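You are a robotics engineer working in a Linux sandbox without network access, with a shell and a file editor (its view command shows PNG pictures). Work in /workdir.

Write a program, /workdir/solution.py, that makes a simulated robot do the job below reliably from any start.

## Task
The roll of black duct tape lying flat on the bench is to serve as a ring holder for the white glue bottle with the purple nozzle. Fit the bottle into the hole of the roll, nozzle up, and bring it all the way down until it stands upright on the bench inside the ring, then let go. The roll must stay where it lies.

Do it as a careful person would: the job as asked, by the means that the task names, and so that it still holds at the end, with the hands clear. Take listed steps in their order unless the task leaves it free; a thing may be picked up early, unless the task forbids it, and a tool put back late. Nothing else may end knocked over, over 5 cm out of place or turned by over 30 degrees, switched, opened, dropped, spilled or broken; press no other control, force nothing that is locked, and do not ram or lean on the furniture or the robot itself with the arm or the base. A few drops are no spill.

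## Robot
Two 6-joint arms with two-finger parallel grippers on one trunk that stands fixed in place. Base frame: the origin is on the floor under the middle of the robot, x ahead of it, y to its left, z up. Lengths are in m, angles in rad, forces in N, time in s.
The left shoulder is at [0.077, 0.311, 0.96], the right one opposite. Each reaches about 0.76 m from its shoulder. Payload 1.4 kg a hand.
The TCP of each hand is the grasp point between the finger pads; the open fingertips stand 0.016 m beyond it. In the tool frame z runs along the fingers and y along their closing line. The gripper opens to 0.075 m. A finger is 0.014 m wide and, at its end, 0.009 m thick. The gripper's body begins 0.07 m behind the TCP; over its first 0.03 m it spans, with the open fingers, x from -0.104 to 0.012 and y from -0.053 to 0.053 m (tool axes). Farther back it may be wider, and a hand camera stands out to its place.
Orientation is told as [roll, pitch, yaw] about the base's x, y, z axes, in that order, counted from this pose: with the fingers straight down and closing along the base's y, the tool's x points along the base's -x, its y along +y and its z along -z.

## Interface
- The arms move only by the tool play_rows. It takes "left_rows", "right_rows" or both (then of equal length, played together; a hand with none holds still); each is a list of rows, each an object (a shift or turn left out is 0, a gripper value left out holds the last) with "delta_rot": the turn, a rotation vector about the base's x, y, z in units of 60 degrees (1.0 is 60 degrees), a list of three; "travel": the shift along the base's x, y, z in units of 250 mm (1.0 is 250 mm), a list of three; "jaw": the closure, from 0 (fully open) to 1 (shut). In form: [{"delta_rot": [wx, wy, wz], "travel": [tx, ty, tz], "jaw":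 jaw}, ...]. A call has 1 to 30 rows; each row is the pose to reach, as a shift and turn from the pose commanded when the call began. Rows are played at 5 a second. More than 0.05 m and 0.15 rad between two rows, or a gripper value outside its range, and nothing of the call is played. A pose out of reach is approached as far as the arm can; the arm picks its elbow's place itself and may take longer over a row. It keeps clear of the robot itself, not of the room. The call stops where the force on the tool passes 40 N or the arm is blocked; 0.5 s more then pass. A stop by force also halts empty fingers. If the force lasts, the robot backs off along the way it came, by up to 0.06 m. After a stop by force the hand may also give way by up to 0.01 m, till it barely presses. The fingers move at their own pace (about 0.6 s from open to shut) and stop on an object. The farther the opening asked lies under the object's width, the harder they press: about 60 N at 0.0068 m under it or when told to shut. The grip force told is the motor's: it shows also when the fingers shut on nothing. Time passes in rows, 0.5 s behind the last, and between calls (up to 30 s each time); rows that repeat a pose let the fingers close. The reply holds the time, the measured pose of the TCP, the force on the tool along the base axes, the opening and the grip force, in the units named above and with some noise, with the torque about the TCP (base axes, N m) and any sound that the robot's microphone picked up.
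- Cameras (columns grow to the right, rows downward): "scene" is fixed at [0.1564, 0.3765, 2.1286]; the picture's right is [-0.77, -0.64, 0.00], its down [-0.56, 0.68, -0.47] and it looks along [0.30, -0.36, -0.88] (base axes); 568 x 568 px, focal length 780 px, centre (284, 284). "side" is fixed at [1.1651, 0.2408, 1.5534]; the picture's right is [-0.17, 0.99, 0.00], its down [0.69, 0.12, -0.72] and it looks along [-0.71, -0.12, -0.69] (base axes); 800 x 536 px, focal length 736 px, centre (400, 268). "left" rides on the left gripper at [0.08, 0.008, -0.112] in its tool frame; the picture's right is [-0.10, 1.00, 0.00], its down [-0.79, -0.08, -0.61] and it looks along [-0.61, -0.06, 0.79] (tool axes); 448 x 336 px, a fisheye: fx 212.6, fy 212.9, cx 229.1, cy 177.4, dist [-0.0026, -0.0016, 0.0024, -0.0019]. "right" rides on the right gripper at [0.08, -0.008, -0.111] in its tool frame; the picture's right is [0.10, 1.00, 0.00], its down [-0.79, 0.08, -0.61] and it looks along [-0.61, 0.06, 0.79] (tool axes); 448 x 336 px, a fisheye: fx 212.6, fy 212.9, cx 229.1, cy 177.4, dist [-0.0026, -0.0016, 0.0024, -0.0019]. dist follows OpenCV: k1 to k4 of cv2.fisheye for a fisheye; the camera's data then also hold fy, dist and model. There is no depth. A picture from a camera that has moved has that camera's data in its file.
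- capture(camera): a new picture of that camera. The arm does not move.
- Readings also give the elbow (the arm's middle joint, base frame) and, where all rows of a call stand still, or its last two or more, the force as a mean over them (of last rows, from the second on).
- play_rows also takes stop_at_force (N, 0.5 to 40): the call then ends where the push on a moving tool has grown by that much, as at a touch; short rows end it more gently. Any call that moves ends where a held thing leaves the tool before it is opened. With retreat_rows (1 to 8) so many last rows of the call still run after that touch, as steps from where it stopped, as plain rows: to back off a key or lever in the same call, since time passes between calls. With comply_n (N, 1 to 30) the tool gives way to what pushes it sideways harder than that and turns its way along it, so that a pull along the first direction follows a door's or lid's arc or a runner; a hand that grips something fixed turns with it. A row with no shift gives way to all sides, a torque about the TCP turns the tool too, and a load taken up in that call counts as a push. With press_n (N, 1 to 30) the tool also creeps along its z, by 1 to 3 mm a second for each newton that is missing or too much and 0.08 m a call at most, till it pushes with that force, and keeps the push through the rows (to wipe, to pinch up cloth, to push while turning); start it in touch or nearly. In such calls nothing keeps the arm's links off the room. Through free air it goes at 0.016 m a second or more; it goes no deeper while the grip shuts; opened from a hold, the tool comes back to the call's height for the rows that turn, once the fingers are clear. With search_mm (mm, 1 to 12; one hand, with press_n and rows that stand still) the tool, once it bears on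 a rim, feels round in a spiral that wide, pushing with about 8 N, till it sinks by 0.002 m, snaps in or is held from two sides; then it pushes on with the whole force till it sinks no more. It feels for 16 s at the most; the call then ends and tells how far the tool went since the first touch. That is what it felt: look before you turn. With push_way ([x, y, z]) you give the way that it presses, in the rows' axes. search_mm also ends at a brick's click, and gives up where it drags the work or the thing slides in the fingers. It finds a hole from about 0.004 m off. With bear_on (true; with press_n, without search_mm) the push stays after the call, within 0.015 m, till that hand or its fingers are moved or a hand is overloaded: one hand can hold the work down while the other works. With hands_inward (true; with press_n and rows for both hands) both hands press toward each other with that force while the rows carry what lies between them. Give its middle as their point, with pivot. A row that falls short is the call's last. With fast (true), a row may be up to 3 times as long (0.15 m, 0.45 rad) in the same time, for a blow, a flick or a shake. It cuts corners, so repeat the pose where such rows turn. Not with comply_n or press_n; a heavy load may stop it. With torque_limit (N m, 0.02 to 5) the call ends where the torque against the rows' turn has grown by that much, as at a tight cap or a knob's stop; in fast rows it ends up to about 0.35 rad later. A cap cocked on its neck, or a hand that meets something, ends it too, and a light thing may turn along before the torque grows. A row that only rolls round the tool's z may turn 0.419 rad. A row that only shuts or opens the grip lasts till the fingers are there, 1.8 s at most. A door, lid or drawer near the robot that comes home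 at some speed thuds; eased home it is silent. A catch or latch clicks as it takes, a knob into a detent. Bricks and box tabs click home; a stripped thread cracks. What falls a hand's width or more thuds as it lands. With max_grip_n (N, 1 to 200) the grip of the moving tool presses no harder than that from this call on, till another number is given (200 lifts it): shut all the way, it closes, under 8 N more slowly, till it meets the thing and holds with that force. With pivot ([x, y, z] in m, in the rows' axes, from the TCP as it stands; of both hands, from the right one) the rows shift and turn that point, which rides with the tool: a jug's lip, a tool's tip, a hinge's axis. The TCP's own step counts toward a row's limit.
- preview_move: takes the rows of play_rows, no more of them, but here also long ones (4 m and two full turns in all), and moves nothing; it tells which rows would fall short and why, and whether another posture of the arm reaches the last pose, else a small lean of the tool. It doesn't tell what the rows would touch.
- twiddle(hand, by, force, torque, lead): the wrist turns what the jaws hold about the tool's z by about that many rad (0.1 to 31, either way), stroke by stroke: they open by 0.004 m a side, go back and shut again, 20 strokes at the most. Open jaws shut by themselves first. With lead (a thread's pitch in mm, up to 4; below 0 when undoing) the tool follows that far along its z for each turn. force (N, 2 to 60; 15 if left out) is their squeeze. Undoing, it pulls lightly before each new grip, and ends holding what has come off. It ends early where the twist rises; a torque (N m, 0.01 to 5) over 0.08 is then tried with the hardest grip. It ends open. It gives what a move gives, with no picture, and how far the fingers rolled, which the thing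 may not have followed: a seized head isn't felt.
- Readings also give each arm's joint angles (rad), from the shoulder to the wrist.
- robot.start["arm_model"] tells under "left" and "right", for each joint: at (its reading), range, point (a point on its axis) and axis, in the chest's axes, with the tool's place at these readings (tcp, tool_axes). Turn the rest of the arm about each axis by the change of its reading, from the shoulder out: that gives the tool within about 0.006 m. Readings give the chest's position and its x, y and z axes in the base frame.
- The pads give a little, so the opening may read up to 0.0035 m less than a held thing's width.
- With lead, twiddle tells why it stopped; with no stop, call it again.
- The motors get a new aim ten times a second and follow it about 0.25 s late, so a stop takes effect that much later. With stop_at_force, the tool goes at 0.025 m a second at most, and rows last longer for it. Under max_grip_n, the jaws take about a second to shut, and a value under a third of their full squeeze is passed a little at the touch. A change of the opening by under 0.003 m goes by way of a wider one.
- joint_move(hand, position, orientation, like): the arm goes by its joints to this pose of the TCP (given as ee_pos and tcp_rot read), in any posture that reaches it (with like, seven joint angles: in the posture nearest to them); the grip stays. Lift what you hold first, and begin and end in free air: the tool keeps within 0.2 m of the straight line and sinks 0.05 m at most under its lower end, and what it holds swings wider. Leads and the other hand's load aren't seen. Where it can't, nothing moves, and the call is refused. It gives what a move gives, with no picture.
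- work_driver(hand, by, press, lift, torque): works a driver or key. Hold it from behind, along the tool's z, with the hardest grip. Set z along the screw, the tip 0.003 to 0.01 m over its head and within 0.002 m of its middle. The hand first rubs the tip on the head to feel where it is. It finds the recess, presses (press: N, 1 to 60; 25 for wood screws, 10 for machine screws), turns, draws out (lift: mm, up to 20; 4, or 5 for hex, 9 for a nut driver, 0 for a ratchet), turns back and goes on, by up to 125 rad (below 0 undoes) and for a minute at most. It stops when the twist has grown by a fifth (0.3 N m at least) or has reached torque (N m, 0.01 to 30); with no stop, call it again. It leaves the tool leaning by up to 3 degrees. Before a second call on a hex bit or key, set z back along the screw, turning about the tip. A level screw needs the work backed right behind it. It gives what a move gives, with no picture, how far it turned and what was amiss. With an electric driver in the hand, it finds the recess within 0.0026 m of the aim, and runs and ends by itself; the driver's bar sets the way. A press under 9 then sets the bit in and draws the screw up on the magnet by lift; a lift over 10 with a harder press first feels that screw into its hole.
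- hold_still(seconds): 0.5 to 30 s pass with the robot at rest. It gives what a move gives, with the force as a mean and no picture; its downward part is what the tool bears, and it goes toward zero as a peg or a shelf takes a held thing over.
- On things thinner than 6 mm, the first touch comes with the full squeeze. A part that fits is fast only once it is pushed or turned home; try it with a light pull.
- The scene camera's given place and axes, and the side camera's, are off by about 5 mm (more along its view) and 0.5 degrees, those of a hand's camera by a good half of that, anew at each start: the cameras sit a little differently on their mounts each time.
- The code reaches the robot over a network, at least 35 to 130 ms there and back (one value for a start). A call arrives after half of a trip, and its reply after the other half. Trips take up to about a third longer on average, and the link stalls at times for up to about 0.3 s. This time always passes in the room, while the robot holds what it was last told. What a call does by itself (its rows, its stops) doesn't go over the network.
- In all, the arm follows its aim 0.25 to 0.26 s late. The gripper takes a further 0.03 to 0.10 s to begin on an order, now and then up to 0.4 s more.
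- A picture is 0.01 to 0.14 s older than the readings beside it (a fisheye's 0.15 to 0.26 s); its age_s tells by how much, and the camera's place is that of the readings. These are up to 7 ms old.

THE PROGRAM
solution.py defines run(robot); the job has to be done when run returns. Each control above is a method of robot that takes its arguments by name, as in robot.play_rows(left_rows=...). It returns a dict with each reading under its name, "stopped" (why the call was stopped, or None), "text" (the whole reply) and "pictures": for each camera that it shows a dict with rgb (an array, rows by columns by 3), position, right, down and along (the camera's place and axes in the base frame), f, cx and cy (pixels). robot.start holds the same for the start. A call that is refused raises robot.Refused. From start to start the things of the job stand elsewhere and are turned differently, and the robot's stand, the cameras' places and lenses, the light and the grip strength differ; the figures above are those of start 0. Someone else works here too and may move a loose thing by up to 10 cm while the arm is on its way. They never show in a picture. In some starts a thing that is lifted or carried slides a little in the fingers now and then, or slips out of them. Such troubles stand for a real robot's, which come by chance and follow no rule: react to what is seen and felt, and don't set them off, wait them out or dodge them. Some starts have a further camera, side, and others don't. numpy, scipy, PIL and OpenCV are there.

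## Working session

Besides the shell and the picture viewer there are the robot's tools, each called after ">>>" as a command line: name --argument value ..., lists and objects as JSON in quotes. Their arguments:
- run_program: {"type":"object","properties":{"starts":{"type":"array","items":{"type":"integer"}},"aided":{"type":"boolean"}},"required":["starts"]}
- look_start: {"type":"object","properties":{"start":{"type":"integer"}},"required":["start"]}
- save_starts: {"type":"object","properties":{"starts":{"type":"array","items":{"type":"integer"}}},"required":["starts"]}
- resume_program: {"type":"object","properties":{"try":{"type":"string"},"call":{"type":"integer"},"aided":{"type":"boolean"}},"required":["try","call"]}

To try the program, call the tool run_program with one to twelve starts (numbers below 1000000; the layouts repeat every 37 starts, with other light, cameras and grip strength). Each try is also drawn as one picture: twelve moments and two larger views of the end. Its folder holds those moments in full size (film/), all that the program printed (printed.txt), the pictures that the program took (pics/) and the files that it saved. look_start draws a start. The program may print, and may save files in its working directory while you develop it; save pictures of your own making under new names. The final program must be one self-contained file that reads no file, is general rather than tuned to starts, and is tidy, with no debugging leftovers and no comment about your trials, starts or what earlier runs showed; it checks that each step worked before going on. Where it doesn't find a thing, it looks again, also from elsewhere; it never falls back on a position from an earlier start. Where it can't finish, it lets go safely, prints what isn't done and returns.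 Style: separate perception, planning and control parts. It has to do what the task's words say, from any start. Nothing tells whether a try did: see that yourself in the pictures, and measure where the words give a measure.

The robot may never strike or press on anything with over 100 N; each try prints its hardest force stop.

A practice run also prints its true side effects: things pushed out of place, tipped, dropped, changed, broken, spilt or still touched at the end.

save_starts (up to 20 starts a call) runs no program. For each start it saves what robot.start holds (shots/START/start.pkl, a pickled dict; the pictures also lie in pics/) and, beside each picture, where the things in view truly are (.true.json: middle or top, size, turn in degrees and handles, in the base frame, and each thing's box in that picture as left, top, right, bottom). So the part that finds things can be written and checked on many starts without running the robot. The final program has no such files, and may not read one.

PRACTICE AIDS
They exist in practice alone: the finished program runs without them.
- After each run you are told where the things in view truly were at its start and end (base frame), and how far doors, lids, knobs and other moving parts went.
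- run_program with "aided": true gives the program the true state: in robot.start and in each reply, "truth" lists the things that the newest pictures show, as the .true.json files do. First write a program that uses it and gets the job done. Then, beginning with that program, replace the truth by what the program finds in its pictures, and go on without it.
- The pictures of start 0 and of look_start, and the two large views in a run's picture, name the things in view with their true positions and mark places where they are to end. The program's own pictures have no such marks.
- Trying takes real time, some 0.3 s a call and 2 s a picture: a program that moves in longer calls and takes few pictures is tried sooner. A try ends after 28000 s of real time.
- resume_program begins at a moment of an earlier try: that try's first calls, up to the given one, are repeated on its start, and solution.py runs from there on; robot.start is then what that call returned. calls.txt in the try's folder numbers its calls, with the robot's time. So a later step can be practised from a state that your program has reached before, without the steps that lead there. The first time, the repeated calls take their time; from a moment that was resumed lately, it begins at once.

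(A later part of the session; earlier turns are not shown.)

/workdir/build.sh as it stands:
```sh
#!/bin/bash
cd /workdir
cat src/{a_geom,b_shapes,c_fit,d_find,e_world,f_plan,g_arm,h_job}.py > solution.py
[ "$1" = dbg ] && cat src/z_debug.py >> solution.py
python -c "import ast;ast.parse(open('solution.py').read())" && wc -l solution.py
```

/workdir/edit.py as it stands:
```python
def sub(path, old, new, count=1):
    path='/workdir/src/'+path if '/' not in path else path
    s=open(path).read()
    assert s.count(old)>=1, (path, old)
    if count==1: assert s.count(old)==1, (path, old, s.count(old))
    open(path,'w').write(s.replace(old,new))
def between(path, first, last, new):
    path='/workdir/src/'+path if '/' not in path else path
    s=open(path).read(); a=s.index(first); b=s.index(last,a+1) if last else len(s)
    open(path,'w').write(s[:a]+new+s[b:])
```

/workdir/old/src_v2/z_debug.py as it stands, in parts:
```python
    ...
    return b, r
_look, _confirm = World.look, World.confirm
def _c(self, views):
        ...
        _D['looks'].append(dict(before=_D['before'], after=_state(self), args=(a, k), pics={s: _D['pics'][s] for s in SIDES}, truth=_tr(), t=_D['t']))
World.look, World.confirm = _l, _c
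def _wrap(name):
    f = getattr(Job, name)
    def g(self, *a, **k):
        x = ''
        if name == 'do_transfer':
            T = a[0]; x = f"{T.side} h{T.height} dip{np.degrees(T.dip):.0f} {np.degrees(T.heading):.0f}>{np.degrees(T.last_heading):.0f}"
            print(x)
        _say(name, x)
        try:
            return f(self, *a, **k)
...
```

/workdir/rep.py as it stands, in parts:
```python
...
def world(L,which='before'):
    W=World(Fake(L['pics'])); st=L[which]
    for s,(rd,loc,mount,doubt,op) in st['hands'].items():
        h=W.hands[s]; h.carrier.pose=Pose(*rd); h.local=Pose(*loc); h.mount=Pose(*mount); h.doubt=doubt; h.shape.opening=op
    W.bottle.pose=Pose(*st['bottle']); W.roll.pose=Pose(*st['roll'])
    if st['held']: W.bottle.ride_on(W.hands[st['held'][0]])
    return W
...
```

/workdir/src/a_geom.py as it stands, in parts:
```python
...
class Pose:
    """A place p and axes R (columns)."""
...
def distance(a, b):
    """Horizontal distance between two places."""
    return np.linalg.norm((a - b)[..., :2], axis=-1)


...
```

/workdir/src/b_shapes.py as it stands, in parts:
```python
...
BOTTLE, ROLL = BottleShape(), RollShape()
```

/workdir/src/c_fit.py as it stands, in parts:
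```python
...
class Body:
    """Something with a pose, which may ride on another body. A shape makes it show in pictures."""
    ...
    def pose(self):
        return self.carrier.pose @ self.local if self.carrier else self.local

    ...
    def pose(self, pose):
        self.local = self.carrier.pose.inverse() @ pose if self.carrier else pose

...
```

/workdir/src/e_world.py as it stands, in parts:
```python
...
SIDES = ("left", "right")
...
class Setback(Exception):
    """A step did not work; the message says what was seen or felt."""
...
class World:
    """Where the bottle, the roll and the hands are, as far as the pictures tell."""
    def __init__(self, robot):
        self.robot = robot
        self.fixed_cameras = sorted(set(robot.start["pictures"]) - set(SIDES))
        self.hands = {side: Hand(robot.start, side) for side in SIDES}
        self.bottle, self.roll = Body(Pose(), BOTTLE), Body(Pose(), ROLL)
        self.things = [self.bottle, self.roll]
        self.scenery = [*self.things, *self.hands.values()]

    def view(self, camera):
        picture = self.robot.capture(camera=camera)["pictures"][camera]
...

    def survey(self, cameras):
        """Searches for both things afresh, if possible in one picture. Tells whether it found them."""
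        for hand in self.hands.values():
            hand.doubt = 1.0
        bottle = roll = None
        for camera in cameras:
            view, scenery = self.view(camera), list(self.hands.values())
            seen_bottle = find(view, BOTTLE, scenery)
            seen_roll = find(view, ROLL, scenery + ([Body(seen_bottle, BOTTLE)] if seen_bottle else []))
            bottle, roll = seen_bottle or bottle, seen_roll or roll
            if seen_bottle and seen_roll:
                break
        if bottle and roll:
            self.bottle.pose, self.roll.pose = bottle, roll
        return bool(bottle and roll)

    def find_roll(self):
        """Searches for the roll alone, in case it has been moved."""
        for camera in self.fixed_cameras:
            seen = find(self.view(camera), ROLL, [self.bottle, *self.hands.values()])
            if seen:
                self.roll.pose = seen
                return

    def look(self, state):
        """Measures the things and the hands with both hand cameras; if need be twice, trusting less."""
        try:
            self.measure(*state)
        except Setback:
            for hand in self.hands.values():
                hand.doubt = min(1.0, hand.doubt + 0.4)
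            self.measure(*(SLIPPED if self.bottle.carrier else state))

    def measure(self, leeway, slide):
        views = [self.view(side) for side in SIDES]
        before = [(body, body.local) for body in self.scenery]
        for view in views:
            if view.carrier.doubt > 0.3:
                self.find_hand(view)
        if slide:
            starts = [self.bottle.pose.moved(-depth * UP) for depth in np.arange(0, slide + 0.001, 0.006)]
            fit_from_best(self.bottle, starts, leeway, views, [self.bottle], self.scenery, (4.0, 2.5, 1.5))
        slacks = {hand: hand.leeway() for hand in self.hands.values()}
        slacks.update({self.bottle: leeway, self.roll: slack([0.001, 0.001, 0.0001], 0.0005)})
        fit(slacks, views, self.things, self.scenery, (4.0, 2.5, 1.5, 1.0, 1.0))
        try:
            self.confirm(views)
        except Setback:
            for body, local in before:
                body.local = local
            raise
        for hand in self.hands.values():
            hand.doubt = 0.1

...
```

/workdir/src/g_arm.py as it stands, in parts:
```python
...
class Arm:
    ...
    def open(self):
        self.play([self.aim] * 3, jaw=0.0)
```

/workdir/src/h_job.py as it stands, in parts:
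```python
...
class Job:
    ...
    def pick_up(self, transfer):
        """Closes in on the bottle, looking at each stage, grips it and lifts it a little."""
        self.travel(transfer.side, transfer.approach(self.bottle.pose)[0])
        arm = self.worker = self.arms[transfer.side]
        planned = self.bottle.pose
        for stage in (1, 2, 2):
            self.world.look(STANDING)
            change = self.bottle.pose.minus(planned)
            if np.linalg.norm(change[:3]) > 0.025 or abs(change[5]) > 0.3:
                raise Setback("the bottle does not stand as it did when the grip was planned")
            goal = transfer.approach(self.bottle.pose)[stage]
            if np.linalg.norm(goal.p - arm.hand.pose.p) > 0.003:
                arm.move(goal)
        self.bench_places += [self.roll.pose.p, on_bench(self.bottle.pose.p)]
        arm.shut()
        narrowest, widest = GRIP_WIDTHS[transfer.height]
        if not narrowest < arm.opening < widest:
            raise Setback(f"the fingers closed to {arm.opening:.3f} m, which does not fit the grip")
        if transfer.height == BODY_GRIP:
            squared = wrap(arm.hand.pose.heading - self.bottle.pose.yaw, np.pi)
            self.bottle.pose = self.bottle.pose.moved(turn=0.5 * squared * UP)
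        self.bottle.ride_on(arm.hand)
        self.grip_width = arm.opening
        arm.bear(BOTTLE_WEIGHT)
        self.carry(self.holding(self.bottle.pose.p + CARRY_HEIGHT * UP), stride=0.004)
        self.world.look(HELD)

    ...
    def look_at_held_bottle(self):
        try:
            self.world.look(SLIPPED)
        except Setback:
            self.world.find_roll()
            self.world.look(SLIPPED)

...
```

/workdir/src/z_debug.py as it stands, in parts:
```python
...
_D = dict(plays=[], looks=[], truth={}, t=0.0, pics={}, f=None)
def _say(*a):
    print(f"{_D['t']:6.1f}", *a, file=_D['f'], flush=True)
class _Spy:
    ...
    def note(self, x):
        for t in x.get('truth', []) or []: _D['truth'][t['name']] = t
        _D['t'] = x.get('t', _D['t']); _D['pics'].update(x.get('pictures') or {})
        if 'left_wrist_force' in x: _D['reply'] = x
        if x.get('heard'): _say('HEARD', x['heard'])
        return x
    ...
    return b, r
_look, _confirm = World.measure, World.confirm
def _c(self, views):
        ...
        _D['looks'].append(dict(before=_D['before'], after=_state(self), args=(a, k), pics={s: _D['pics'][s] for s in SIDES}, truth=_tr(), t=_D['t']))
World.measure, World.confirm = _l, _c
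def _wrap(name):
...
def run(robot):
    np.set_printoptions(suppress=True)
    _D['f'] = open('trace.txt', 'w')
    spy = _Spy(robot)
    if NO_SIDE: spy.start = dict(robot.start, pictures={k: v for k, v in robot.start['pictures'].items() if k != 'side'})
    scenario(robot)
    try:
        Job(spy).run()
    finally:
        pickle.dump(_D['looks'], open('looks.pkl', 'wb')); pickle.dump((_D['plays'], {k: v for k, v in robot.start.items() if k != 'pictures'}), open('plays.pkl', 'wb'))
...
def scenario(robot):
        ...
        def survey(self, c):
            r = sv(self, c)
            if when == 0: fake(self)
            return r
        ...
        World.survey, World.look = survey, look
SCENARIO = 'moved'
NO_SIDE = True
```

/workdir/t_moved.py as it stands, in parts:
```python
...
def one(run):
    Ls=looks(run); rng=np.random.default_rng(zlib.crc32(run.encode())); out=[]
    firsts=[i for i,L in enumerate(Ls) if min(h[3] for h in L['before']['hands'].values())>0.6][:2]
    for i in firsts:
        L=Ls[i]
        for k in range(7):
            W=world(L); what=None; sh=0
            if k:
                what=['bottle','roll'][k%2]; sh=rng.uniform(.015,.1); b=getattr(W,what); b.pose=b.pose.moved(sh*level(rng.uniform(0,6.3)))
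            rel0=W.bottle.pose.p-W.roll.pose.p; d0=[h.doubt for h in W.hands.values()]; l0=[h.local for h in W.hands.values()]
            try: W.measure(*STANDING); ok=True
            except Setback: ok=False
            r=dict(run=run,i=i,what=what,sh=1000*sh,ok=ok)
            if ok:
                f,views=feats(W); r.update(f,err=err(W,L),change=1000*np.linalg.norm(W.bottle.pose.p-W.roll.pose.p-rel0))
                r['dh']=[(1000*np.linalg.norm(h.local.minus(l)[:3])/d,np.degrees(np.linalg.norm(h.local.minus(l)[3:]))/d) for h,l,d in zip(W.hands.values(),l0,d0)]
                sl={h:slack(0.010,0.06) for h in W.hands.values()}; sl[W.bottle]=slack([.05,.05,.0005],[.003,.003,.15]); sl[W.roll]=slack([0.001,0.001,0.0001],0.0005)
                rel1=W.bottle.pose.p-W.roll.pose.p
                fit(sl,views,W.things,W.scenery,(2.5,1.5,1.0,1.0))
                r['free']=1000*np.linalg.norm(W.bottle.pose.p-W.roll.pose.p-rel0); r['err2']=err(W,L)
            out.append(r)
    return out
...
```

```bash
cd /workdir && python - <<'EOF'
from edit import *
p='e_world.py'
between(p,"    def survey(self, cameras):","        views = [self.view(side) for side in SIDES]",'''    def survey(self, cameras):
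        """Searches for both things afresh, if possible in one picture. Tells whether it found them."""
        for hand in self.hands.values():
            hand.local, hand.doubt = Pose(), 1.0
        bottle = roll = self.overseer = None
        for camera in cameras:
            view, scenery = self.view(camera), list(self.hands.values())
            seen_bottle = find(view, BOTTLE, scenery)
            seen_roll = find(view, ROLL, scenery + ([Body(seen_bottle, BOTTLE)] if seen_bottle else []))
            bottle, roll = seen_bottle or bottle, seen_roll or roll
            if seen_bottle and seen_roll:
                self.overseer = camera if camera in self.fixed_cameras else None
                break
        if bottle and roll:
            self.bottle.pose, self.roll.pose = bottle, roll
        return bool(bottle and roll)

    def follow_moves(self):
        """Tells whether the fixed camera that found the things shows one elsewhere now, and notes where."""
        moved = False
        if self.overseer:
            view = self.view(self.overseer)
            for thing in self.things:
                others = [body for body in self.scenery if body is not thing]
                seen = None if thing.carrier else find(view, thing.shape, others)
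                if seen and 0.012 < distance(seen.p, thing.pose.p) < 0.13:
                    thing.pose, moved = seen, True
        return moved

    def look(self, state):
        """Measures the things and the hands with both hand cameras."""
        leeway, slide = state
''')
sub(p,"        self.scenery = [*self.things, *self.hands.values()]\n","        self.scenery = [*self.things, *self.hands.values()]\n        self.overseer = None\n")
p='h_job.py'
sub(p,"            self.world.find_roll()\n","            self.world.follow_moves()\n")
sub(p,"""        arm = self.worker = self.arms[transfer.side]
""","""        if self.world.follow_moves():
            raise Setback("the bottle or the roll has been moved")
        arm = self.worker = self.arms[transfer.side]
""")
p='z_debug.py'
sub(p,"_look, _confirm = World.measure, World.confirm","_look, _confirm = World.look, World.confirm")
sub(p,"World.measure, World.confirm = _l, _c","""World.look, World.confirm = _l, _c
_fm, _find = World.follow_moves, find
def find(view, shape, scenery):
    r = _find(view, shape, scenery); _D.setdefault('finds', []).append((shape is BOTTLE, r)); return r
def _f(self):
    _D['finds'] = []; old = [t.pose.p for t in self.things]
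    m = _fm(self)
    _say('follow_moves', m, [('b' if b else 'r', r and round(1000 * distance(r.p, old[0 if b else 1]), 1)) for b, r in _D['finds']])
    return m
World.follow_moves = _f""")
EOF
sed -i 's/try: W.measure(\*STANDING)/try: W.look(STANDING)/' t_moved.py; ./build.sh dbg
```

```text
1462 solution.py
```

>>> run_program --starts '[62,81,84,85,86,87,88,89]' --aided true

```text
start 62: the program ran to its end; ended at 83 s after 49 calls; force stops 0; side effects: none; picture: runs/017_start62/film.png
truly, at the start (base frame, m): glue bottle middle [0.63, 0.067, 0.887], turned -15.0 degrees; strand board bench top middle [1.067, -0.4, 0.791], turned -90.0 degrees; duct tape roll middle [0.669, -0.072, 0.825], turned -52.0 degrees; pliers handle middle [0.654, -0.27, 0.809], turned to 0.0 degrees (shut 0.0, open 28.0)
truly, at the end (base frame, m): glue bottle middle [0.668, -0.072, 0.887], turned -32.0 degrees; strand board bench top middle [1.067, -0.4, 0.791], turned -90.0 degrees; duct tape roll middle [0.669, -0.072, 0.825], turned -52.0 degrees; oil dish middle [0.205, -0.575, 0.82], turned -90.0 degrees; paint brush middle [0.36, -0.63, 0.808], turned 94.0 degrees; pencil middle [0.425, -0.605, 0.804], turned -98.0 degrees; seam roller middle [0.619, -0.451, 0.812], turned -122.0 degrees; beeswax block middle [0.275, -0.69, 0.811], turned -78.0 degrees; roller wheel middle [0.658, -0.389, 0.816], turned to -0.2 degrees (shut 0.0, open 360.0); pliers handle middle [0.654, -0.27, 0.809], turned to 0.0 degrees (shut 0.0, open 28.0); eraser middle [0.475, -0.68, 0.806], turned -65.0 degrees; pliers middle [0.68, -0.273, 0.808], turned -121.0 degrees
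truly, parts that move: pliers handle turns from 0 (shut) to 28 (open) degrees: 0 at the start, 0 to 0 on the way, 0 at the end; roller wheel turns from 0 (shut) to 360 (open) degrees: -0.2 at the start, -0.2 to -0.2 on the way, -0.2 at the end; tape release button slides from 0 (shut) to 3 (open) mm: -0 at the start, -0 to -0 on the way, -0 at the end
SCENARIO roll 0 [ 0.039 -0.027  0.   ]
right h0.084 dip20 3>17
Setback: the bottle or the roll has been moved
left h0.084 dip20 -13>-32
Done: the bottle stands upright on the bench inside the roll.

start 81: the program ran to its end; ended at 118 s after 77 calls; force stops 0; side effects: none; picture: runs/017_start81/film.png
truly, at the start (base frame, m): glue bottle middle [0.678, 0.126, 0.887], turned 24.0 degrees; strand board bench top middle [1.017, -0.4, 0.791], turned -90.0 degrees; duct tape roll middle [0.56, -0.031, 0.825], turned -52.0 degrees; pliers handle middle [0.604, -0.27, 0.809], turned to 0.0 degrees (shut 0.0, open 28.0)
truly, at the end (base frame, m): glue bottle middle [0.56, -0.033, 0.887], turned -20.0 degrees; strand board bench top middle [1.017, -0.4, 0.791], turned -90.0 degrees; duct tape roll middle [0.56, -0.031, 0.825], turned -52.0 degrees; pencil middle [0.375, -0.605, 0.804], turned -98.0 degrees; paint brush middle [0.31, -0.63, 0.808], turned 94.0 degrees; seam roller middle [0.569, -0.451, 0.812], turned -122.0 degrees; roller wheel middle [0.608, -0.389, 0.816], turned to -0.2 degrees (shut 0.0, open 360.0); pliers handle middle [0.604, -0.27, 0.809], turned to 0.0 degrees (shut 0.0, open 28.0); eraser middle [0.425, -0.68, 0.806], turned -65.0 degrees; pliers middle [0.63, -0.273, 0.808], turned -121.0 degrees; tape measure middle [0.623, -0.559, 0.817], turned -21.0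 degrees; tape release button middle [0.646, -0.532, 0.817], slid to -0.0 (shut 0.0, open 0.003)
truly, parts that move: pliers handle turns from 0 (shut) to 28 (open) degrees: 0 at the start, 0 to 0 on the way, 0 at the end; roller wheel turns from 0 (shut) to 360 (open) degrees: -0.2 at the start, -0.2 to -0.2 on the way, -0.2 at the end; tape release button slides from 0 (shut) to 3 (open) mm: -0 at the start, -0 to -0 on the way, -0 at the end
SCENARIO roll 3 [0.062 0.063 0.   ]
left h0.084 dip25 15>-23
Setback: the roll does not show where it was expected
left h0.084 dip25 15>-23
Done: the bottle stands upright on the bench inside the roll.

start 84: the program ran to its end; ended at 120 s after 82 calls; force stops 0; side effects: none; picture: runs/017_start84/film.png
truly, at the start (base frame, m): glue bottle middle [0.575, 0.25, 0.887], turned 24.0 degrees; strand board bench top middle [1.017, -0.35, 0.791], turned -90.0 degrees; duct tape roll middle [0.604, -0.043, 0.825], turned -52.0 degrees; pliers handle middle [0.604, -0.22, 0.809], turned to 0.0 degrees (shut 0.0, open 28.0); pliers middle [0.63, -0.223, 0.808], turned -120.0 degrees
truly, at the end (base frame, m): glue bottle middle [0.604, -0.044, 0.887], turned -19.0 degrees; strand board bench top middle [1.017, -0.35, 0.791], turned -90.0 degrees; duct tape roll middle [0.604, -0.043, 0.825], turned -52.0 degrees; pencil middle [0.375, -0.555, 0.804], turned -98.0 degrees; paint brush middle [0.31, -0.58, 0.808], turned 94.0 degrees; seam roller middle [0.57, -0.401, 0.812], turned -122.0 degrees; eraser middle [0.425, -0.63, 0.806], turned -65.0 degrees; roller wheel middle [0.609, -0.338, 0.816], turned to -0.2 degrees (shut 0.0, open 360.0); pliers handle middle [0.604, -0.22, 0.809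], turned to 0.0 degrees (shut 0.0, open 28.0); tape measure middle [0.623, -0.508, 0.817], turned -21.0 degrees; pliers middle [0.63, -0.223, 0.808], turned -120.0 degrees; tape release button middle [0.646, -0.481, 0.817], slid to -0.0 (shut 0.0, open 0.003)
truly, parts that move: pliers handle turns from 0 (shut) to 28 (open) degrees: 0 at the start, 0 to 0 on the way, 0 at the end; roller wheel turns from 0 (shut) to 360 (open) degrees: -0.2 at the start, -0.2 to -0.2 on the way, -0.2 at the end; measuring tape slides from 0 (shut) to 50 (open) mm: 44 at the start, 44 to 44 on the way, 44 at the end; tape release button slides from 0 (shut) to 3 (open) mm: -0 at the start, -0 to -0 on the way, -0 at the end
SCENARIO roll 4 [-0.031  0.032  0.   ]
left h0.084 dip25 15>-22
Setback: the right camera does not show the things where they were expected
left h0.084 dip25 8>-22
Done: the bottle stands upright on the bench inside the roll.

start 85: the program ran to its end; ended at 84 s after 53 calls; force stops 0; side effects: none; picture: runs/017_start85/film.png
truly, at the start (base frame, m): glue bottle middle [0.706, 0.178, 0.887], turned 12.0 degrees; strand board bench top middle [1.067, -0.35, 0.791], turned -90.0 degrees; duct tape roll middle [0.627, -0.013, 0.825], turned -52.0 degrees
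truly, at the end (base frame, m): glue bottle middle [0.629, -0.014, 0.887], turned -16.0 degrees; strand board bench top middle [1.067, -0.35, 0.791], turned -90.0 degrees; duct tape roll middle [0.627, -0.013, 0.825], turned -52.0 degrees; oil dish middle [0.205, -0.525, 0.82], turned -90.0 degrees; paint brush middle [0.36, -0.58, 0.808], turned 94.0 degrees; pencil middle [0.425, -0.555, 0.804], turned -98.0 degrees; beeswax block middle [0.275, -0.64, 0.811], turned -78.0 degrees; seam roller middle [0.619, -0.401, 0.812], turned -122.0 degrees; eraser middle [0.475, -0.63, 0.806], turned -65.0 degrees; roller wheel middle [0.658, -0.339, 0.816], turned to -0.2 degrees (shut 0.0, open 360.0); spray bottle middle [0.185, -0.76, 0.935], turned 10.0 degrees; pliers handle middle [0.654, -0.22, 0.809], turned to 0.0 degrees (shut 0.0, open 28.0); sponge middle [0.36, -0.75, 0.816]
truly, parts that move: pliers handle turns from 0 (shut) to 28 (open) degrees: 0 at the start, 0 to 0 on the way, 0 at the end; roller wheel turns from 0 (shut) to 360 (open) degrees: -0.2 at the start, -0.2 to -0.2 on the way, -0.2 at the end; tape release button slides from 0 (shut) to 3 (open) mm: -0 at the start, -0 to -0 on the way, -0 at the end
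SCENARIO roll 0 [-0.064 -0.034  0.   ]
left h0.084 dip25 10>-24
Setback: the bottle or the roll has been moved
left h0.084 dip25 10>-19
Done: the bottle stands upright on the bench inside the roll.

start 86: the program ran to its end; ended at 83 s after 50 calls; force stops 0; side effects: none; picture: runs/017_start86/film.png
truly, at the start (base frame, m): glue bottle middle [0.614, -0.019, 0.887], turned -120.0 degrees; strand board bench top middle [1.067, -0.45, 0.791], turned -90.0 degrees; duct tape roll middle [0.655, -0.142, 0.825], turned -52.0 degrees; pliers handle middle [0.654, -0.32, 0.809], turned to 0.0 degrees (shut 0.0, open 28.0)
truly, at the end (base frame, m): glue bottle middle [0.658, -0.142, 0.887], turned -143.0 degrees; strand board bench top middle [1.067, -0.45, 0.791], turned -90.0 degrees; duct tape roll middle [0.655, -0.142, 0.825], turned -52.0 degrees; oil dish middle [0.205, -0.625, 0.82], turned -90.0 degrees; paint brush middle [0.36, -0.68, 0.808], turned 94.0 degrees; pencil middle [0.425, -0.655, 0.804], turned -98.0 degrees; seam roller middle [0.619, -0.501, 0.812], turned -122.0 degrees; pliers handle middle [0.654, -0.32, 0.809], turned to 0.0 degrees (shut 0.0, open 28.0); roller wheel middle [0.658, -0.439, 0.816], turned to -0.2 degrees (shut 0.0, open 360.0); pliers middle [0.68, -0.323, 0.808], turned -121.0 degrees
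truly, parts that move: pliers handle turns from 0 (shut) to 28 (open) degrees: 0 at the start, 0 to 0 on the way, 0 at the end; roller wheel turns from 0 (shut) to 360 (open) degrees: -0.2 at the start, -0.2 to -0.2 on the way, -0.2 at the end
SCENARIO roll 0 [-0.087  0.026  0.   ]
right h0.141 dip25 47>17
Setback: the bottle or the roll has been moved
right h0.084 dip25 47>25
Done: the bottle stands upright on the bench inside the roll.

start 87: the program ran to its end; ended at 159 s after 107 calls; force stops 0; side effects: none; picture: runs/017_start87/film.png
truly, at the start (base frame, m): glue bottle middle [0.75, 0.158, 0.887], turned -122.0 degrees; strand board bench top middle [1.117, -0.45, 0.791], turned -90.0 degrees; duct tape roll middle [0.703, -0.151, 0.825], turned -52.0 degrees
truly, at the end (base frame, m): glue bottle middle [0.707, -0.149, 0.887], turned -169.0 degrees; strand board bench top middle [1.117, -0.45, 0.791], turned -90.0 degrees; duct tape roll middle [0.704, -0.151, 0.825], turned -52.0 degrees; oil dish middle [0.255, -0.625, 0.82], turned -90.0 degrees; paint brush middle [0.41, -0.68, 0.808], turned 94.0 degrees; pencil middle [0.475, -0.655, 0.804], turned -98.0 degrees
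truly, parts that move: pliers handle turns from 0 (shut) to 28 (open) degrees: 0 at the start, 0 to 0 on the way, 0 at the end; roller wheel turns from 0 (shut) to 360 (open) degrees: -0.2 at the start, -0.2 to -0.2 on the way, -0.2 at the end; tape release button slides from 0 (shut) to 3 (open) mm: -0 at the start, -0 to -0 on the way, -0 at the end; measuring tape slides from 0 (shut) to 50 (open) mm: 44 at the start, 44 to 44 on the way, 44 at the end
SCENARIO roll 5 [0.043 0.034 0.   ]
left h0.141 dip5 8>-28
Setback: the roll does not show where it was expected
right h0.141 dip5 25>10
right h0.084 dip20 21>13
Done: the bottle stands upright on the bench inside the roll.

start 88: the program ran to its end; ended at 85 s after 52 calls; force stops 0; side effects: none; picture: runs/017_start88/film.png
truly, at the start (base frame, m): glue bottle middle [0.639, -0.025, 0.887], turned -55.0 degrees; strand board bench top middle [1.067, -0.45, 0.791], turned -90.0 degrees; duct tape roll middle [0.638, -0.149, 0.825], turned -52.0 degrees; pliers handle middle [0.654, -0.32, 0.809], turned to 0.0 degrees (shut 0.0, open 28.0)
truly, at the end (base frame, m): glue bottle middle [0.636, -0.15, 0.887], turned -40.0 degrees; strand board bench top middle [1.067, -0.45, 0.791], turned -90.0 degrees; duct tape roll middle [0.638, -0.149, 0.825], turned -52.0 degrees; oil dish middle [0.205, -0.625, 0.82], turned -90.0 degrees; pencil middle [0.425, -0.655, 0.804], turned -98.0 degrees; paint brush middle [0.36, -0.68, 0.808], turned 94.0 degrees; seam roller middle [0.619, -0.501, 0.812], turned -122.0 degrees; pliers handle middle [0.654, -0.32, 0.809], turned to 0.0 degrees (shut 0.0, open 28.0); roller wheel middle [0.658, -0.439, 0.816], turned to -0.2 degrees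 (shut 0.0, open 360.0); pliers middle [0.68, -0.323, 0.808], turned -121.0 degrees
truly, parts that move: pliers handle turns from 0 (shut) to 28 (open) degrees: 0 at the start, 0 to 0 on the way, 0 at the end; roller wheel turns from 0 (shut) to 360 (open) degrees: -0.2 at the start, -0.2 to -0.2 on the way, -0.2 at the end; tape release button slides from 0 (shut) to 3 (open) mm: -0 at the start, -0 to -0 on the way, -0 at the end
SCENARIO bottle 0 [-0.041  0.077  0.   ]
left h0.084 dip20 -44>-38
Setback: the bottle or the roll has been moved
left h0.084 dip20 -49>-38
Done: the bottle stands upright on the bench inside the roll.

start 89: the program ran to its end; ended at 132 s after 88 calls; force stops 0; side effects: none; picture: runs/017_start89/film.png
truly, at the start (base frame, m): glue bottle middle [0.629, 0.122, 0.887], turned -65.0 degrees; strand board bench top middle [1.117, -0.4, 0.791], turned -90.0 degrees; duct tape roll middle [0.648, -0.068, 0.825], turned -52.0 degrees
truly, at the end (base frame, m): glue bottle middle [0.648, -0.07, 0.887], turned -30.0 degrees; strand board bench top middle [1.117, -0.4, 0.791], turned -90.0 degrees; duct tape roll middle [0.648, -0.068, 0.825], turned -52.0 degrees; paint brush middle [0.41, -0.63, 0.808], turned 94.0 degrees; pencil middle [0.475, -0.605, 0.804], turned -98.0 degrees; seam roller middle [0.669, -0.451, 0.812], turned -122.0 degrees; eraser middle [0.525, -0.68, 0.806], turned -65.0 degrees
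truly, parts that move: pliers handle turns from 0 (shut) to 28 (open) degrees: 0 at the start, 0 to 0 on the way, 0 at the end; roller wheel turns from 0 (shut) to 360 (open) degrees: -0.2 at the start, -0.2 to -0.2 on the way, -0.2 at the end
SCENARIO roll 7 [0.041 0.063 0.   ]
left h0.084 dip20 -56>-31
Setback: the roll does not show where it was expected
left h0.084 dip20 -34>-31
Done: the bottle stands upright on the bench inside the roll.
```

```bash
cd /workdir && python stats.py '017*'; grep -h follow_moves runs/017*/trace.txt | sed 's/np.float64//g' | cut -c1-100; sed -n '/FAKE/,/find_things/p' runs/017_start89/trace.txt | cut -c1-165
```

```text
017_start62 t83 roll0 end1 tilt2 minz99 hov[6] looks10 minroll0.48 minbot0.37 err7.9 stops 0 setbacks 1 Done: th
017_start81 t118 roll0 end2 tilt2 minz99 hov[1] looks17 minroll0.06 minbot0.34 err66.9 stops 0 setbacks 1 Done: th
017_start84 t120 roll0 end1 tilt1 minz99 hov[4, 2] looks19 minroll0.05 minbot0.38 err34.3 stops 0 setbacks 1 Done: th
017_start85 t84 roll0 end2 tilt1 minz99 hov[1] looks11 minroll0.50 minbot0.41 err1.6 stops 0 setbacks 1 Done: th
017_start86 t83 roll0 end3 tilt1 minz99 hov[3] looks10 minroll0.41 minbot0.44 err2.6 stops 0 setbacks 1 Done: th
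017_start87 t159 roll1 end4 tilt2 minz99 hov[2] looks25 minroll0.04 minbot0.36 err42.9 stops 0 setbacks 1 Done: th
017_start88 t85 roll0 end2 tilt3 minz99 hov[3, 1] looks11 minroll0.49 minbot0.41 err4.9 stops 0 setbacks 1 Done: th
017_start89 t132 roll0 end2 tilt3 minz99 hov[4, 4, 4] looks21 minroll0.03 minbot0.36 err59.7 stops 0 setbacks 1 Done: th
  11.6 follow_moves True [('b', (0.5)), ('r', (47.0))]
  28.7 follow_moves False [('b', (0.2)), ('r', (0.1))]
  11.1 follow_moves False [('b', (0.6)), ('r', (0.1))]
  28.5 follow_moves True [('r', (89.3))]
  57.0 follow_moves False [('b', (0.6)), ('r', (0.0))]
  10.9 follow_moves False [('b', (0.4)), ('r', (0.0))]
  32.7 follow_moves True [('r', (44.9))]
  60.1 follow_moves False [('b', (0.3)), ('r', (0.0))]
  11.8 follow_moves True [('b', (0.3)), ('r', (73.2))]
  28.3 follow_moves False [('b', (0.3)), ('r', (0.2))]
  13.6 follow_moves True [('b', (0.2)), ('r', (90.9))]
  30.8 follow_moves False [('b', (0.4)), ('r', (0.1))]
  14.4 follow_moves False [('b', (0.2)), ('r', (0.0))]
  41.3 follow_moves True [('r', (54.3))]
  73.1 follow_moves False [('b', (0.1)), ('r', (0.1))]
 109.4 follow_moves False [('b', (1.6)), ('r', (0.5))]
  13.9 follow_moves True [('b', (87.5)), ('r', (0.0))]
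  30.8 follow_moves False [('b', (0.3)), ('r', (0.0))]
  11.7 follow_moves False [('b', (0.1)), ('r', (0.1))]
  46.0 follow_moves True [('r', (76.0))]
  81.0 follow_moves False [('b', (0.2)), ('r', (0.1))]
  46.0 FAKE MOVE roll [0.04111178 0.0633553  0.        ]
  46.0 look7 0.40/264 0.11/217 0.47/144 0.03/70 off [-37.9 -57.2  60.1] err [-36.9 -59.7  -0.4] yaw -1 tilt 2.5/2  l:d0.39 3.2mm 2.4 r:d0.10 1.1mm 0.3
  46.0  ! insert the roll does not show where it was expected
  46.0  ! do_transfer the roll does not show where it was expected
  46.0 let_go 
  46.0 look8 0.42/264 0.10/217 0.46/144 0.04/73 off [-37.3 -56.5  59.8] err [-36.2 -59.   -0.8] yaw -1 tilt 2.5/2  l:d0.40 3.5mm 2.5 r:d0.10 1.1mm 0.3
  46.0 follow_moves True [('r', np.float64(76.0))]
  46.0 look9 0.40/260 0.44/169 0.49/146 0.58/164 off [-2.2 -0.2 59.8] err [ 2.1  0.1 -0.7] yaw -2 tilt 0.3/2  l:d0.40 2.3mm 1.5 r:d0.10 0.8mm 0.2
  46.0 put_down_safely 
  57.2 set_down 
  61.9    true [0.639, 0.03, 0.888] -37.0 2 [0.648, -0.068, 0.825] op [0.0427, 0.0752]
  61.9    true [0.639, 0.03, 0.888] -37.0 2 [0.648, -0.068, 0.825] op [0.0427, 0.0752]
  61.9 release 
  66.3    true [0.642, 0.03, 0.887] -37.0 0 [0.648, -0.068, 0.825] op [0.0748, 0.0752]
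  72.4 find_things 
```

```bash
cd /workdir && cat > slips.py <<'EOF'
import sys,glob,pickle,numpy as np,collections
ev=[]; lifts=0; cross=0; runs=0; bad=set()
for run in sorted(glob.glob('runs/0*')):
    try: P,S=pickle.load(open(run+'/plays.pkl','rb'))
    except Exception: continue
    if not P or 'tr' not in P[0]: continue
    runs+=1; w=None; prev=None
    for p in P:
        b,r=p['tr']
        if p['jaw']==1.0 and p['opening']>0.02: w=p['opening']; t0=p['t']; side=p['side']; lifts+=1; prev=p; continue
        if p['jaw']==0.0: w=None
        if w is None or p['side']!=side or not(b and r and prev['tr'][0]): continue
        d0=np.hypot(*(np.array(prev['tr'][0]['centre'])-r['centre'])[:2]); z0=prev['tr'][0]['centre'][2]-0.887
        if abs(p['opening']-w)>0.0025:
            out=p['opening']<0.0375 if w>0.036 else True
            ev.append((run[5:],'OUT' if out else 'turn','body' if w>.036 else 'cap',round(prev['t']-t0,1),round(p['t']-t0,1),round(1000*d0),round(1000*z0),round(1000*p['opening']))); w=None
            if out: bad.add(run)
        prev=p
print(runs,'runs',lifts,'lifts; runs with slip-out',len(bad))
for e in ev:
    if e[1]=='OUT': print(*e)
print('turns',[(e[3],e[4]) for e in ev if e[1]=='turn'])
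EOF
python slips.py
```

```text
52 runs 97 lifts; runs with slip-out 7
012_start0 OUT body 6.7 10.4 95 16 4
012_start0 OUT body 0.0 2.6 95 1 29
012_start0 OUT cap 5.9 9.2 99 7 0
012_start6 OUT cap 0.0 2.7 138 1 0
012_start9 OUT cap 0.0 2.3 318 1 12
012_start9 OUT cap 0.0 2.3 318 1 0
012_start9 OUT body 0.0 2.5 96 1 29
014_start54 OUT cap 4.4 6.5 194 9 13
015_start59 OUT body 4.7 8.0 96 16 8
015_start59 OUT body 0.0 2.5 93 1 36
015_start61 OUT body 4.6 6.7 132 8 30
016_start76 OUT body 6.5 10.1 149 15 29
turns [(5.6, 7.2), (0.0, 2.3), (22.2, 26.2), (2.1, 5.5), (0.0, 2.2), (7.9, 10.1)]
```

```bash
cd /workdir && python - <<'EOF'
from edit import *
p='z_debug.py'
sub(p,"SCENARIO = 'moved'","""    if SCENARIO == 'drop':
        share = rng.uniform(0.1, 0.95); state = dict(armed=False, done=False, n=0); print('SCENARIO drop', round(share, 2))
        ins = Job.insert
        def insert(self, *a):
            state['armed'] = not state['done']; return ins(self, *a)
        Job.insert = insert
        def play_rows(self, **k):
            if state['armed']:
                state['n'] += 1
                if state['n'] == 2:
                    state.update(armed=False, done=True); rows = k.get('left_rows') or k['right_rows']; i = int(share * (len(rows) - 3))
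                    for j, row in enumerate(rows):
                        if j >= i: row['jaw'] = 0.25 if j < i + 2 else 1.0
                    _say('FAKE DROP row', i, len(rows))
            return self.note(self.r.play_rows(**k))
        _Spy.play_rows = play_rows
SCENARIO = 'drop'""")
sub(p,"    scenario(robot)\n","    scenario(robot)\n    if SCENARIO == 'drop': globals()['ATTEMPTS'] = 4\n")
EOF
./build.sh dbg
```

```text
1479 solution.py
```

>>> run_program --starts '[42,44,49,53,55,56,57,58]' --aided true

```text
start 42: the program ran to its end; ended at 103 s after 57 calls; force stops 0; side effects: glue was dropped, not set down; picture: runs/018_start42/film.png
truly, at the start (base frame, m): glue bottle middle [0.543, -0.026, 0.887], turned -17.0 degrees; strand board bench top middle [1.017, -0.45, 0.791], turned -90.0 degrees; duct tape roll middle [0.585, -0.141, 0.825], turned -52.0 degrees; pliers handle middle [0.604, -0.32, 0.809], turned to 0.0 degrees (shut 0.0, open 28.0); pliers middle [0.63, -0.323, 0.808], turned -121.0 degrees; roller wheel middle [0.608, -0.439, 0.816], turned to -0.2 degrees (shut 0.0, open 360.0); seam roller middle [0.569, -0.501, 0.812], turned -122.0 degrees
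truly, at the end (base frame, m): glue bottle middle [0.524, -0.313, 0.824], turned -118.0 degrees; strand board bench top middle [1.017, -0.45, 0.791], turned -90.0 degrees; duct tape roll middle [0.586, -0.143, 0.825], turned -50.0 degrees; oil dish middle [0.155, -0.625, 0.82], turned -90.0 degrees; seam roller middle [0.569, -0.501, 0.812], turned -122.0 degrees; pencil middle [0.375, -0.655, 0.804], turned -98.0 degrees; pliers handle middle [0.604, -0.32, 0.809], turned to -0.0 degrees (shut 0.0, open 28.0); paint brush middle [0.31, -0.68, 0.808], turned 94.0 degrees; roller wheel middle [0.608, -0.439, 0.816], turned to -0.2 degrees (shut 0.0, open 360.0); pliers middle [0.63, -0.323, 0.808], turned -121.0 degrees; beeswax block middle [0.225, -0.74, 0.811], turned -78.0 degrees
truly, parts that move: pliers handle turns from 0 (shut) to 28 (open) degrees: 0 at the start, 0 to 0 on the way, -0 at the end; roller wheel turns from 0 (shut) to 360 (open) degrees: -0.2 at the start, -0.2 to -0.2 on the way, -0.2 at the end; tape release button slides from 0 (shut) to 3 (open) mm: -0 at the start, -0 to -0 on the way, -0 at the end
SCENARIO drop 0.86
left h0.084 dip25 -24>-40
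Setback: the grip closed from 0.042 m to 0.000 m
Setback: the left hand has no free way
Setback: the left hand has no free way
Setback: the left hand has no free way
Not done: the bottle does not stand inside the roll.

start 44: the program ran to its end; ended at 115 s after 79 calls; force stops 0; side effects: none; picture: runs/018_start44/film.png
truly, at the start (base frame, m): glue bottle middle [0.678, 0.126, 0.887], turned 24.0 degrees; strand board bench top middle [1.017, -0.4, 0.791], turned -90.0 degrees; duct tape roll middle [0.56, -0.031, 0.825], turned -52.0 degrees; pliers handle middle [0.604, -0.27, 0.809], turned to 0.0 degrees (shut 0.0, open 28.0)
truly, at the end (base frame, m): glue bottle middle [0.559, -0.037, 0.887], turned -36.0 degrees; strand board bench top middle [1.017, -0.4, 0.791], turned -90.0 degrees; duct tape roll middle [0.557, -0.036, 0.825], turned -52.0 degrees; pencil middle [0.375, -0.605, 0.804], turned -98.0 degrees; paint brush middle [0.31, -0.63, 0.808], turned 94.0 degrees; oil dish middle [0.155, -0.575, 0.82], turned -90.0 degrees; seam roller middle [0.569, -0.451, 0.812], turned -122.0 degrees; roller wheel middle [0.608, -0.389, 0.816], turned to -0.2 degrees (shut 0.0, open 360.0); pliers handle middle [0.604, -0.27, 0.809], turned to 0.0 degrees (shut 0.0, open 28.0); pliers middle [0.63, -0.273, 0.808], turned -121.0 degrees; beeswax block middle [0.225, -0.69, 0.811], turned -78.0 degrees; eraser middle [0.425, -0.68, 0.806], turned -65.0 degrees; tape measure middle [0.623, -0.559, 0.817], turned -21.0 degrees
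truly, parts that move: pliers handle turns from 0 (shut) to 28 (open) degrees: 0 at the start, 0 to 0 on the way, 0 at the end; roller wheel turns from 0 (shut) to 360 (open) degrees: -0.2 at the start, -0.2 to -0.2 on the way, -0.2 at the end; tape release button slides from 0 (shut) to 3 (open) mm: -0 at the start, -0 to -0 on the way, -0 at the end
SCENARIO drop 0.35
left h0.084 dip25 14>-24
Setback: the grip closed from 0.043 m to 0.000 m
left h0.084 dip25 -45>-35
Done: the bottle stands upright on the bench inside the roll.

start 49: the program ran to its end; ended at 133 s after 80 calls; force stops 0; side effects: none; picture: runs/018_start49/film.png
truly, at the start (base frame, m): glue bottle middle [0.614, -0.019, 0.887], turned -120.0 degrees; strand board bench top middle [1.067, -0.45, 0.791], turned -90.0 degrees; duct tape roll middle [0.655, -0.142, 0.825], turned -52.0 degrees; pliers handle middle [0.654, -0.32, 0.809], turned to 0.0 degrees (shut 0.0, open 28.0)
truly, at the end (base frame, m): glue bottle middle [0.657, -0.141, 0.887], turned -148.0 degrees; strand board bench top middle [1.067, -0.45, 0.791], turned -90.0 degrees; duct tape roll middle [0.655, -0.142, 0.825], turned -52.0 degrees; oil dish middle [0.205, -0.625, 0.82], turned -90.0 degrees; pencil middle [0.425, -0.655, 0.804], turned -98.0 degrees; paint brush middle [0.36, -0.68, 0.808], turned 94.0 degrees; seam roller middle [0.619, -0.501, 0.812], turned -122.0 degrees; pliers handle middle [0.654, -0.32, 0.809], turned to 0.0 degrees (shut 0.0, open 28.0); roller wheel middle [0.658, -0.439, 0.816], turned to -0.2 degrees (shut 0.0, open 360.0); pliers middle [0.68, -0.323, 0.808], turned -121.0 degrees; beeswax block middle [0.275, -0.74, 0.811], turned -78.0 degrees
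truly, parts that move: pliers handle turns from 0 (shut) to 28 (open) degrees: 0 at the start, 0 to 0 on the way, 0 at the end; roller wheel turns from 0 (shut) to 360 (open) degrees: -0.2 at the start, -0.2 to -0.2 on the way, -0.2 at the end
SCENARIO drop 0.68
right h0.084 dip25 47>25
Setback: the grip closed from 0.043 m to 0.029 m
right h0.084 dip25 44>25
Done: the bottle stands upright on the bench inside the roll.

start 53: the program ran to its end; ended at 77 s after 45 calls; force stops 0; side effects: none; picture: runs/018_start53/film.png
truly, at the start (base frame, m): glue bottle middle [0.615, 0.118, 0.887], turned -168.0 degrees; strand board bench top middle [1.017, -0.35, 0.791], turned -90.0 degrees; duct tape roll middle [0.594, -0.043, 0.825], turned -52.0 degrees; pliers handle middle [0.604, -0.22, 0.809], turned to 0.0 degrees (shut 0.0, open 28.0); pliers middle [0.63, -0.223, 0.808], turned -121.0 degrees
truly, at the end (base frame, m): glue bottle middle [0.598, -0.045, 0.887], turned -148.0 degrees; strand board bench top middle [1.017, -0.35, 0.791], turned -90.0 degrees; duct tape roll middle [0.596, -0.044, 0.825], turned -52.0 degrees; oil dish middle [0.155, -0.525, 0.82], turned -90.0 degrees; pencil middle [0.375, -0.555, 0.804], turned -98.0 degrees; paint brush middle [0.31, -0.58, 0.808], turned 94.0 degrees; seam roller middle [0.569, -0.401, 0.812], turned -122.0 degrees; beeswax block middle [0.225, -0.64, 0.811], turned -78.0 degrees; roller wheel middle [0.608, -0.339, 0.816], turned to -0.2 degrees (shut 0.0, open 360.0); eraser middle [0.425, -0.63, 0.806], turned -65.0 degrees; pliers handle middle [0.604, -0.22, 0.809], turned to 0.0 degrees (shut 0.0, open 28.0); pliers middle [0.63, -0.223, 0.808], turned -121.0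 degrees; tape measure middle [0.623, -0.509, 0.817], turned -21.0 degrees; tape release button middle [0.646, -0.482, 0.817], slid to -0.0 (shut 0.0, open 0.003)
truly, parts that move: pliers handle turns from 0 (shut) to 28 (open) degrees: 0 at the start, 0 to 0 on the way, 0 at the end; roller wheel turns from 0 (shut) to 360 (open) degrees: -0.2 at the start, -0.2 to -0.2 on the way, -0.2 at the end; tape release button slides from 0 (shut) to 3 (open) mm: -0 at the start, -0 to -0 on the way, -0 at the end; measuring tape slides from 0 (shut) to 50 (open) mm: 44 at the start, 44 to 44 on the way, 44 at the end
SCENARIO drop 0.76
left h0.084 dip25 2>-22
Setback: the grip closed from 0.042 m to 0.015 m
Done: the bottle stands upright on the bench inside the roll.

start 55: the program ran to its end; ended at 114 s after 75 calls; force stops 0; side effects: none; picture: runs/018_start55/film.png
truly, at the start (base frame, m): glue bottle middle [0.612, 0.143, 0.887], turned -7.0 degrees; strand board bench top middle [1.067, -0.35, 0.791], turned -90.0 degrees; duct tape roll middle [0.647, -0.029, 0.825], turned -52.0 degrees
truly, at the end (base frame, m): glue bottle middle [0.648, -0.03, 0.887], turned -28.0 degrees; strand board bench top middle [1.067, -0.35, 0.791], turned -90.0 degrees; duct tape roll middle [0.647, -0.03, 0.825], turned -52.0 degrees; oil dish middle [0.205, -0.525, 0.82], turned -90.0 degrees; paint brush middle [0.36, -0.58, 0.808], turned 94.0 degrees; pencil middle [0.425, -0.555, 0.804], turned -98.0 degrees; beeswax block middle [0.275, -0.64, 0.811], turned -78.0 degrees; seam roller middle [0.619, -0.401, 0.812], turned -122.0 degrees; eraser middle [0.475, -0.63, 0.806], turned -65.0 degrees; roller wheel middle [0.658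, -0.339, 0.816], turned to -0.2 degrees (shut 0.0, open 360.0); pliers handle middle [0.654, -0.22, 0.809], turned to 0.0 degrees (shut 0.0, open 28.0)
truly, parts that move: pliers handle turns from 0 (shut) to 28 (open) degrees: 0 at the start, 0 to 0 on the way, 0 at the end; roller wheel turns from 0 (shut) to 360 (open) degrees: -0.2 at the start, -0.2 to -0.2 on the way, -0.2 at the end; tape release button slides from 0 (shut) to 3 (open) mm: -0 at the start, -0 to -0 on the way, -0 at the end; measuring tape slides from 0 (shut) to 50 (open) mm: 44 at the start, 44 to 44 on the way, 44 at the end
SCENARIO drop 0.33
left h0.084 dip25 -6>-29
Setback: the grip closed from 0.041 m to 0.000 m
left h0.084 dip25 -23>-29
Done: the bottle stands upright on the bench inside the roll.

start 56: the program ran to its end; ended at 164 s after 89 calls; force stops 0; side effects: none; picture: runs/018_start56/film.png
truly, at the start (base frame, m): glue bottle middle [0.582, 0.086, 0.887], turned -56.0 degrees; strand board bench top middle [1.067, -0.4, 0.791], turned -90.0 degrees; duct tape roll middle [0.6, -0.094, 0.825], turned -52.0 degrees; pliers handle middle [0.654, -0.27, 0.809], turned to 0.0 degrees (shut 0.0, open 28.0); pliers middle [0.68, -0.273, 0.808], turned -121.0 degrees
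truly, at the end (base frame, m): glue bottle middle [0.62, -0.141, 0.888], turned -77.0 degrees; strand board bench top middle [1.067, -0.4, 0.791], turned -90.0 degrees; duct tape roll middle [0.603, -0.098, 0.825], turned -52.0 degrees; oil dish middle [0.205, -0.575, 0.82], turned -90.0 degrees; paint brush middle [0.36, -0.63, 0.808], turned 94.0 degrees; pencil middle [0.425, -0.605, 0.804], turned -98.0 degrees; seam roller middle [0.619, -0.451, 0.812], turned -122.0 degrees; beeswax block middle [0.275, -0.69, 0.811], turned -78.0 degrees; roller wheel middle [0.658, -0.389, 0.816], turned to -0.2 degrees (shut 0.0, open 360.0); pliers handle middle [0.654, -0.27, 0.809], turned to 0.0 degrees (shut 0.0, open 28.0); eraser middle [0.475, -0.68, 0.806], turned -65.0 degrees; pliers middle [0.68, -0.273, 0.808], turned -121.0 degrees
truly, parts that move: pliers handle turns from 0 (shut) to 28 (open) degrees: 0 at the start, 0 to 0 on the way, 0 at the end; roller wheel turns from 0 (shut) to 360 (open) degrees: -0.2 at the start, -0.2 to -0.2 on the way, -0.2 at the end; tape release button slides from 0 (shut) to 3 (open) mm: -0 at the start, -0 to -0 on the way, -0 at the end; measuring tape slides from 0 (shut) to 50 (open) mm: 50 at the start, 50 to 50 on the way, 50 at the end
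SCENARIO drop 0.64
left h0.084 dip25 -53>-36
Setback: the grip closed from 0.041 m to 0.033 m
left h0.084 dip25 -37>-36
Setback: the grip closed from 0.043 m to 0.031 m
right h0.084 dip25 39>21
Setback: the bottle does not show where it was expected
left h0.084 dip20 -80>-33
Setback: the bottle does not show where it was expected
Not done: the bottle does not stand inside the roll.

start 57: the program ran to its end; ended at 107 s after 60 calls; force stops 0; side effects: glue was dropped, not set down; picture: runs/018_start57/film.png
truly, at the start (base frame, m): glue bottle middle [0.553, 0.118, 0.887], turned -63.0 degrees; strand board bench top middle [1.017, -0.4, 0.791], turned -90.0 degrees; duct tape roll middle [0.593, -0.067, 0.825], turned -52.0 degrees; pliers handle middle [0.604, -0.27, 0.809], turned to 0.0 degrees (shut 0.0, open 28.0)
truly, at the end (base frame, m): glue bottle middle [0.678, -0.194, 0.821], turned 104.0 degrees; strand board bench top middle [1.017, -0.4, 0.791], turned -90.0 degrees; duct tape roll middle [0.596, -0.07, 0.825], turned -53.0 degrees; oil dish middle [0.155, -0.575, 0.82], turned -90.0 degrees; pencil middle [0.375, -0.605, 0.804], turned -98.0 degrees; paint brush middle [0.31, -0.63, 0.808], turned 94.0 degrees; seam roller middle [0.569, -0.451, 0.812], turned -122.0 degrees; roller wheel middle [0.608, -0.389, 0.816], turned to -0.2 degrees (shut 0.0, open 360.0); pliers handle middle [0.606, -0.276, 0.809], turned to 0.0 degrees (shut 0.0, open 28.0); pliers middle [0.629, -0.288, 0.808], turned -140.0 degrees; beeswax block middle [0.225, -0.69, 0.811], turned -78.0 degrees; eraser middle [0.425, -0.68, 0.806], turned -65.0 degrees; tape measure middle [0.623, -0.559, 0.817], turned -21.0 degrees
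truly, parts that move: pliers handle turns from 0 (shut) to 28 (open) degrees: 0 at the start, 0 to 0 on the way, 0 at the end; roller wheel turns from 0 (shut) to 360 (open) degrees: -0.2 at the start, -0.2 to -0.2 on the way, -0.2 at the end; tape release button slides from 0 (shut) to 3 (open) mm: -0 at the start, -0 to -0 on the way, -0 at the end
SCENARIO drop 0.91
left h0.084 dip25 -50>-34
Setback: the grip closed from 0.043 m to 0.000 m
Setback: the left hand has no free way
Setback: the left hand has no free way
Setback: the left hand has no free way
Not done: the bottle does not stand inside the roll.

start 58: the program ran to its end; ended at 110 s after 66 calls; force stops 0; side effects: none; picture: runs/018_start58/film.png
truly, at the start (base frame, m): glue bottle middle [0.623, 0.141, 0.887], turned -156.0 degrees; strand board bench top middle [1.067, -0.4, 0.791], turned -90.0 degrees; duct tape roll middle [0.683, -0.059, 0.825], turned -52.0 degrees
truly, at the end (base frame, m): glue bottle middle [0.781, -0.145, 0.822], turned -84.0 degrees; strand board bench top middle [1.067, -0.4, 0.791], turned -90.0 degrees; duct tape roll middle [0.685, -0.057, 0.825], turned -51.0 degrees; oil dish middle [0.205, -0.575, 0.82], turned -90.0 degrees; paint brush middle [0.36, -0.63, 0.808], turned 94.0 degrees; pencil middle [0.425, -0.605, 0.804], turned -98.0 degrees; beeswax block middle [0.275, -0.69, 0.811], turned -78.0 degrees; seam roller middle [0.619, -0.451, 0.812], turned -122.0 degrees; roller wheel middle [0.658, -0.389, 0.816], turned to -0.2 degrees (shut 0.0, open 360.0); eraser middle [0.475, -0.68, 0.806], turned -65.0 degrees; pliers handle middle [0.654, -0.27, 0.809], turned to 0.0 degrees (shut 0.0, open 28.0)
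truly, parts that move: pliers handle turns from 0 (shut) to 28 (open) degrees: 0 at the start, 0 to 0 on the way, 0 at the end; roller wheel turns from 0 (shut) to 360 (open) degrees: -0.2 at the start, -0.2 to -0.2 on the way, -0.2 at the end
SCENARIO drop 0.85
right h0.084 dip20 38>21
Setback: the grip closed from 0.044 m to 0.031 m
Setback: the left hand has no free way
Setback: the left hand has no free way
Setback: the left hand has no free way
Not done: the bottle does not stand inside the roll.
```

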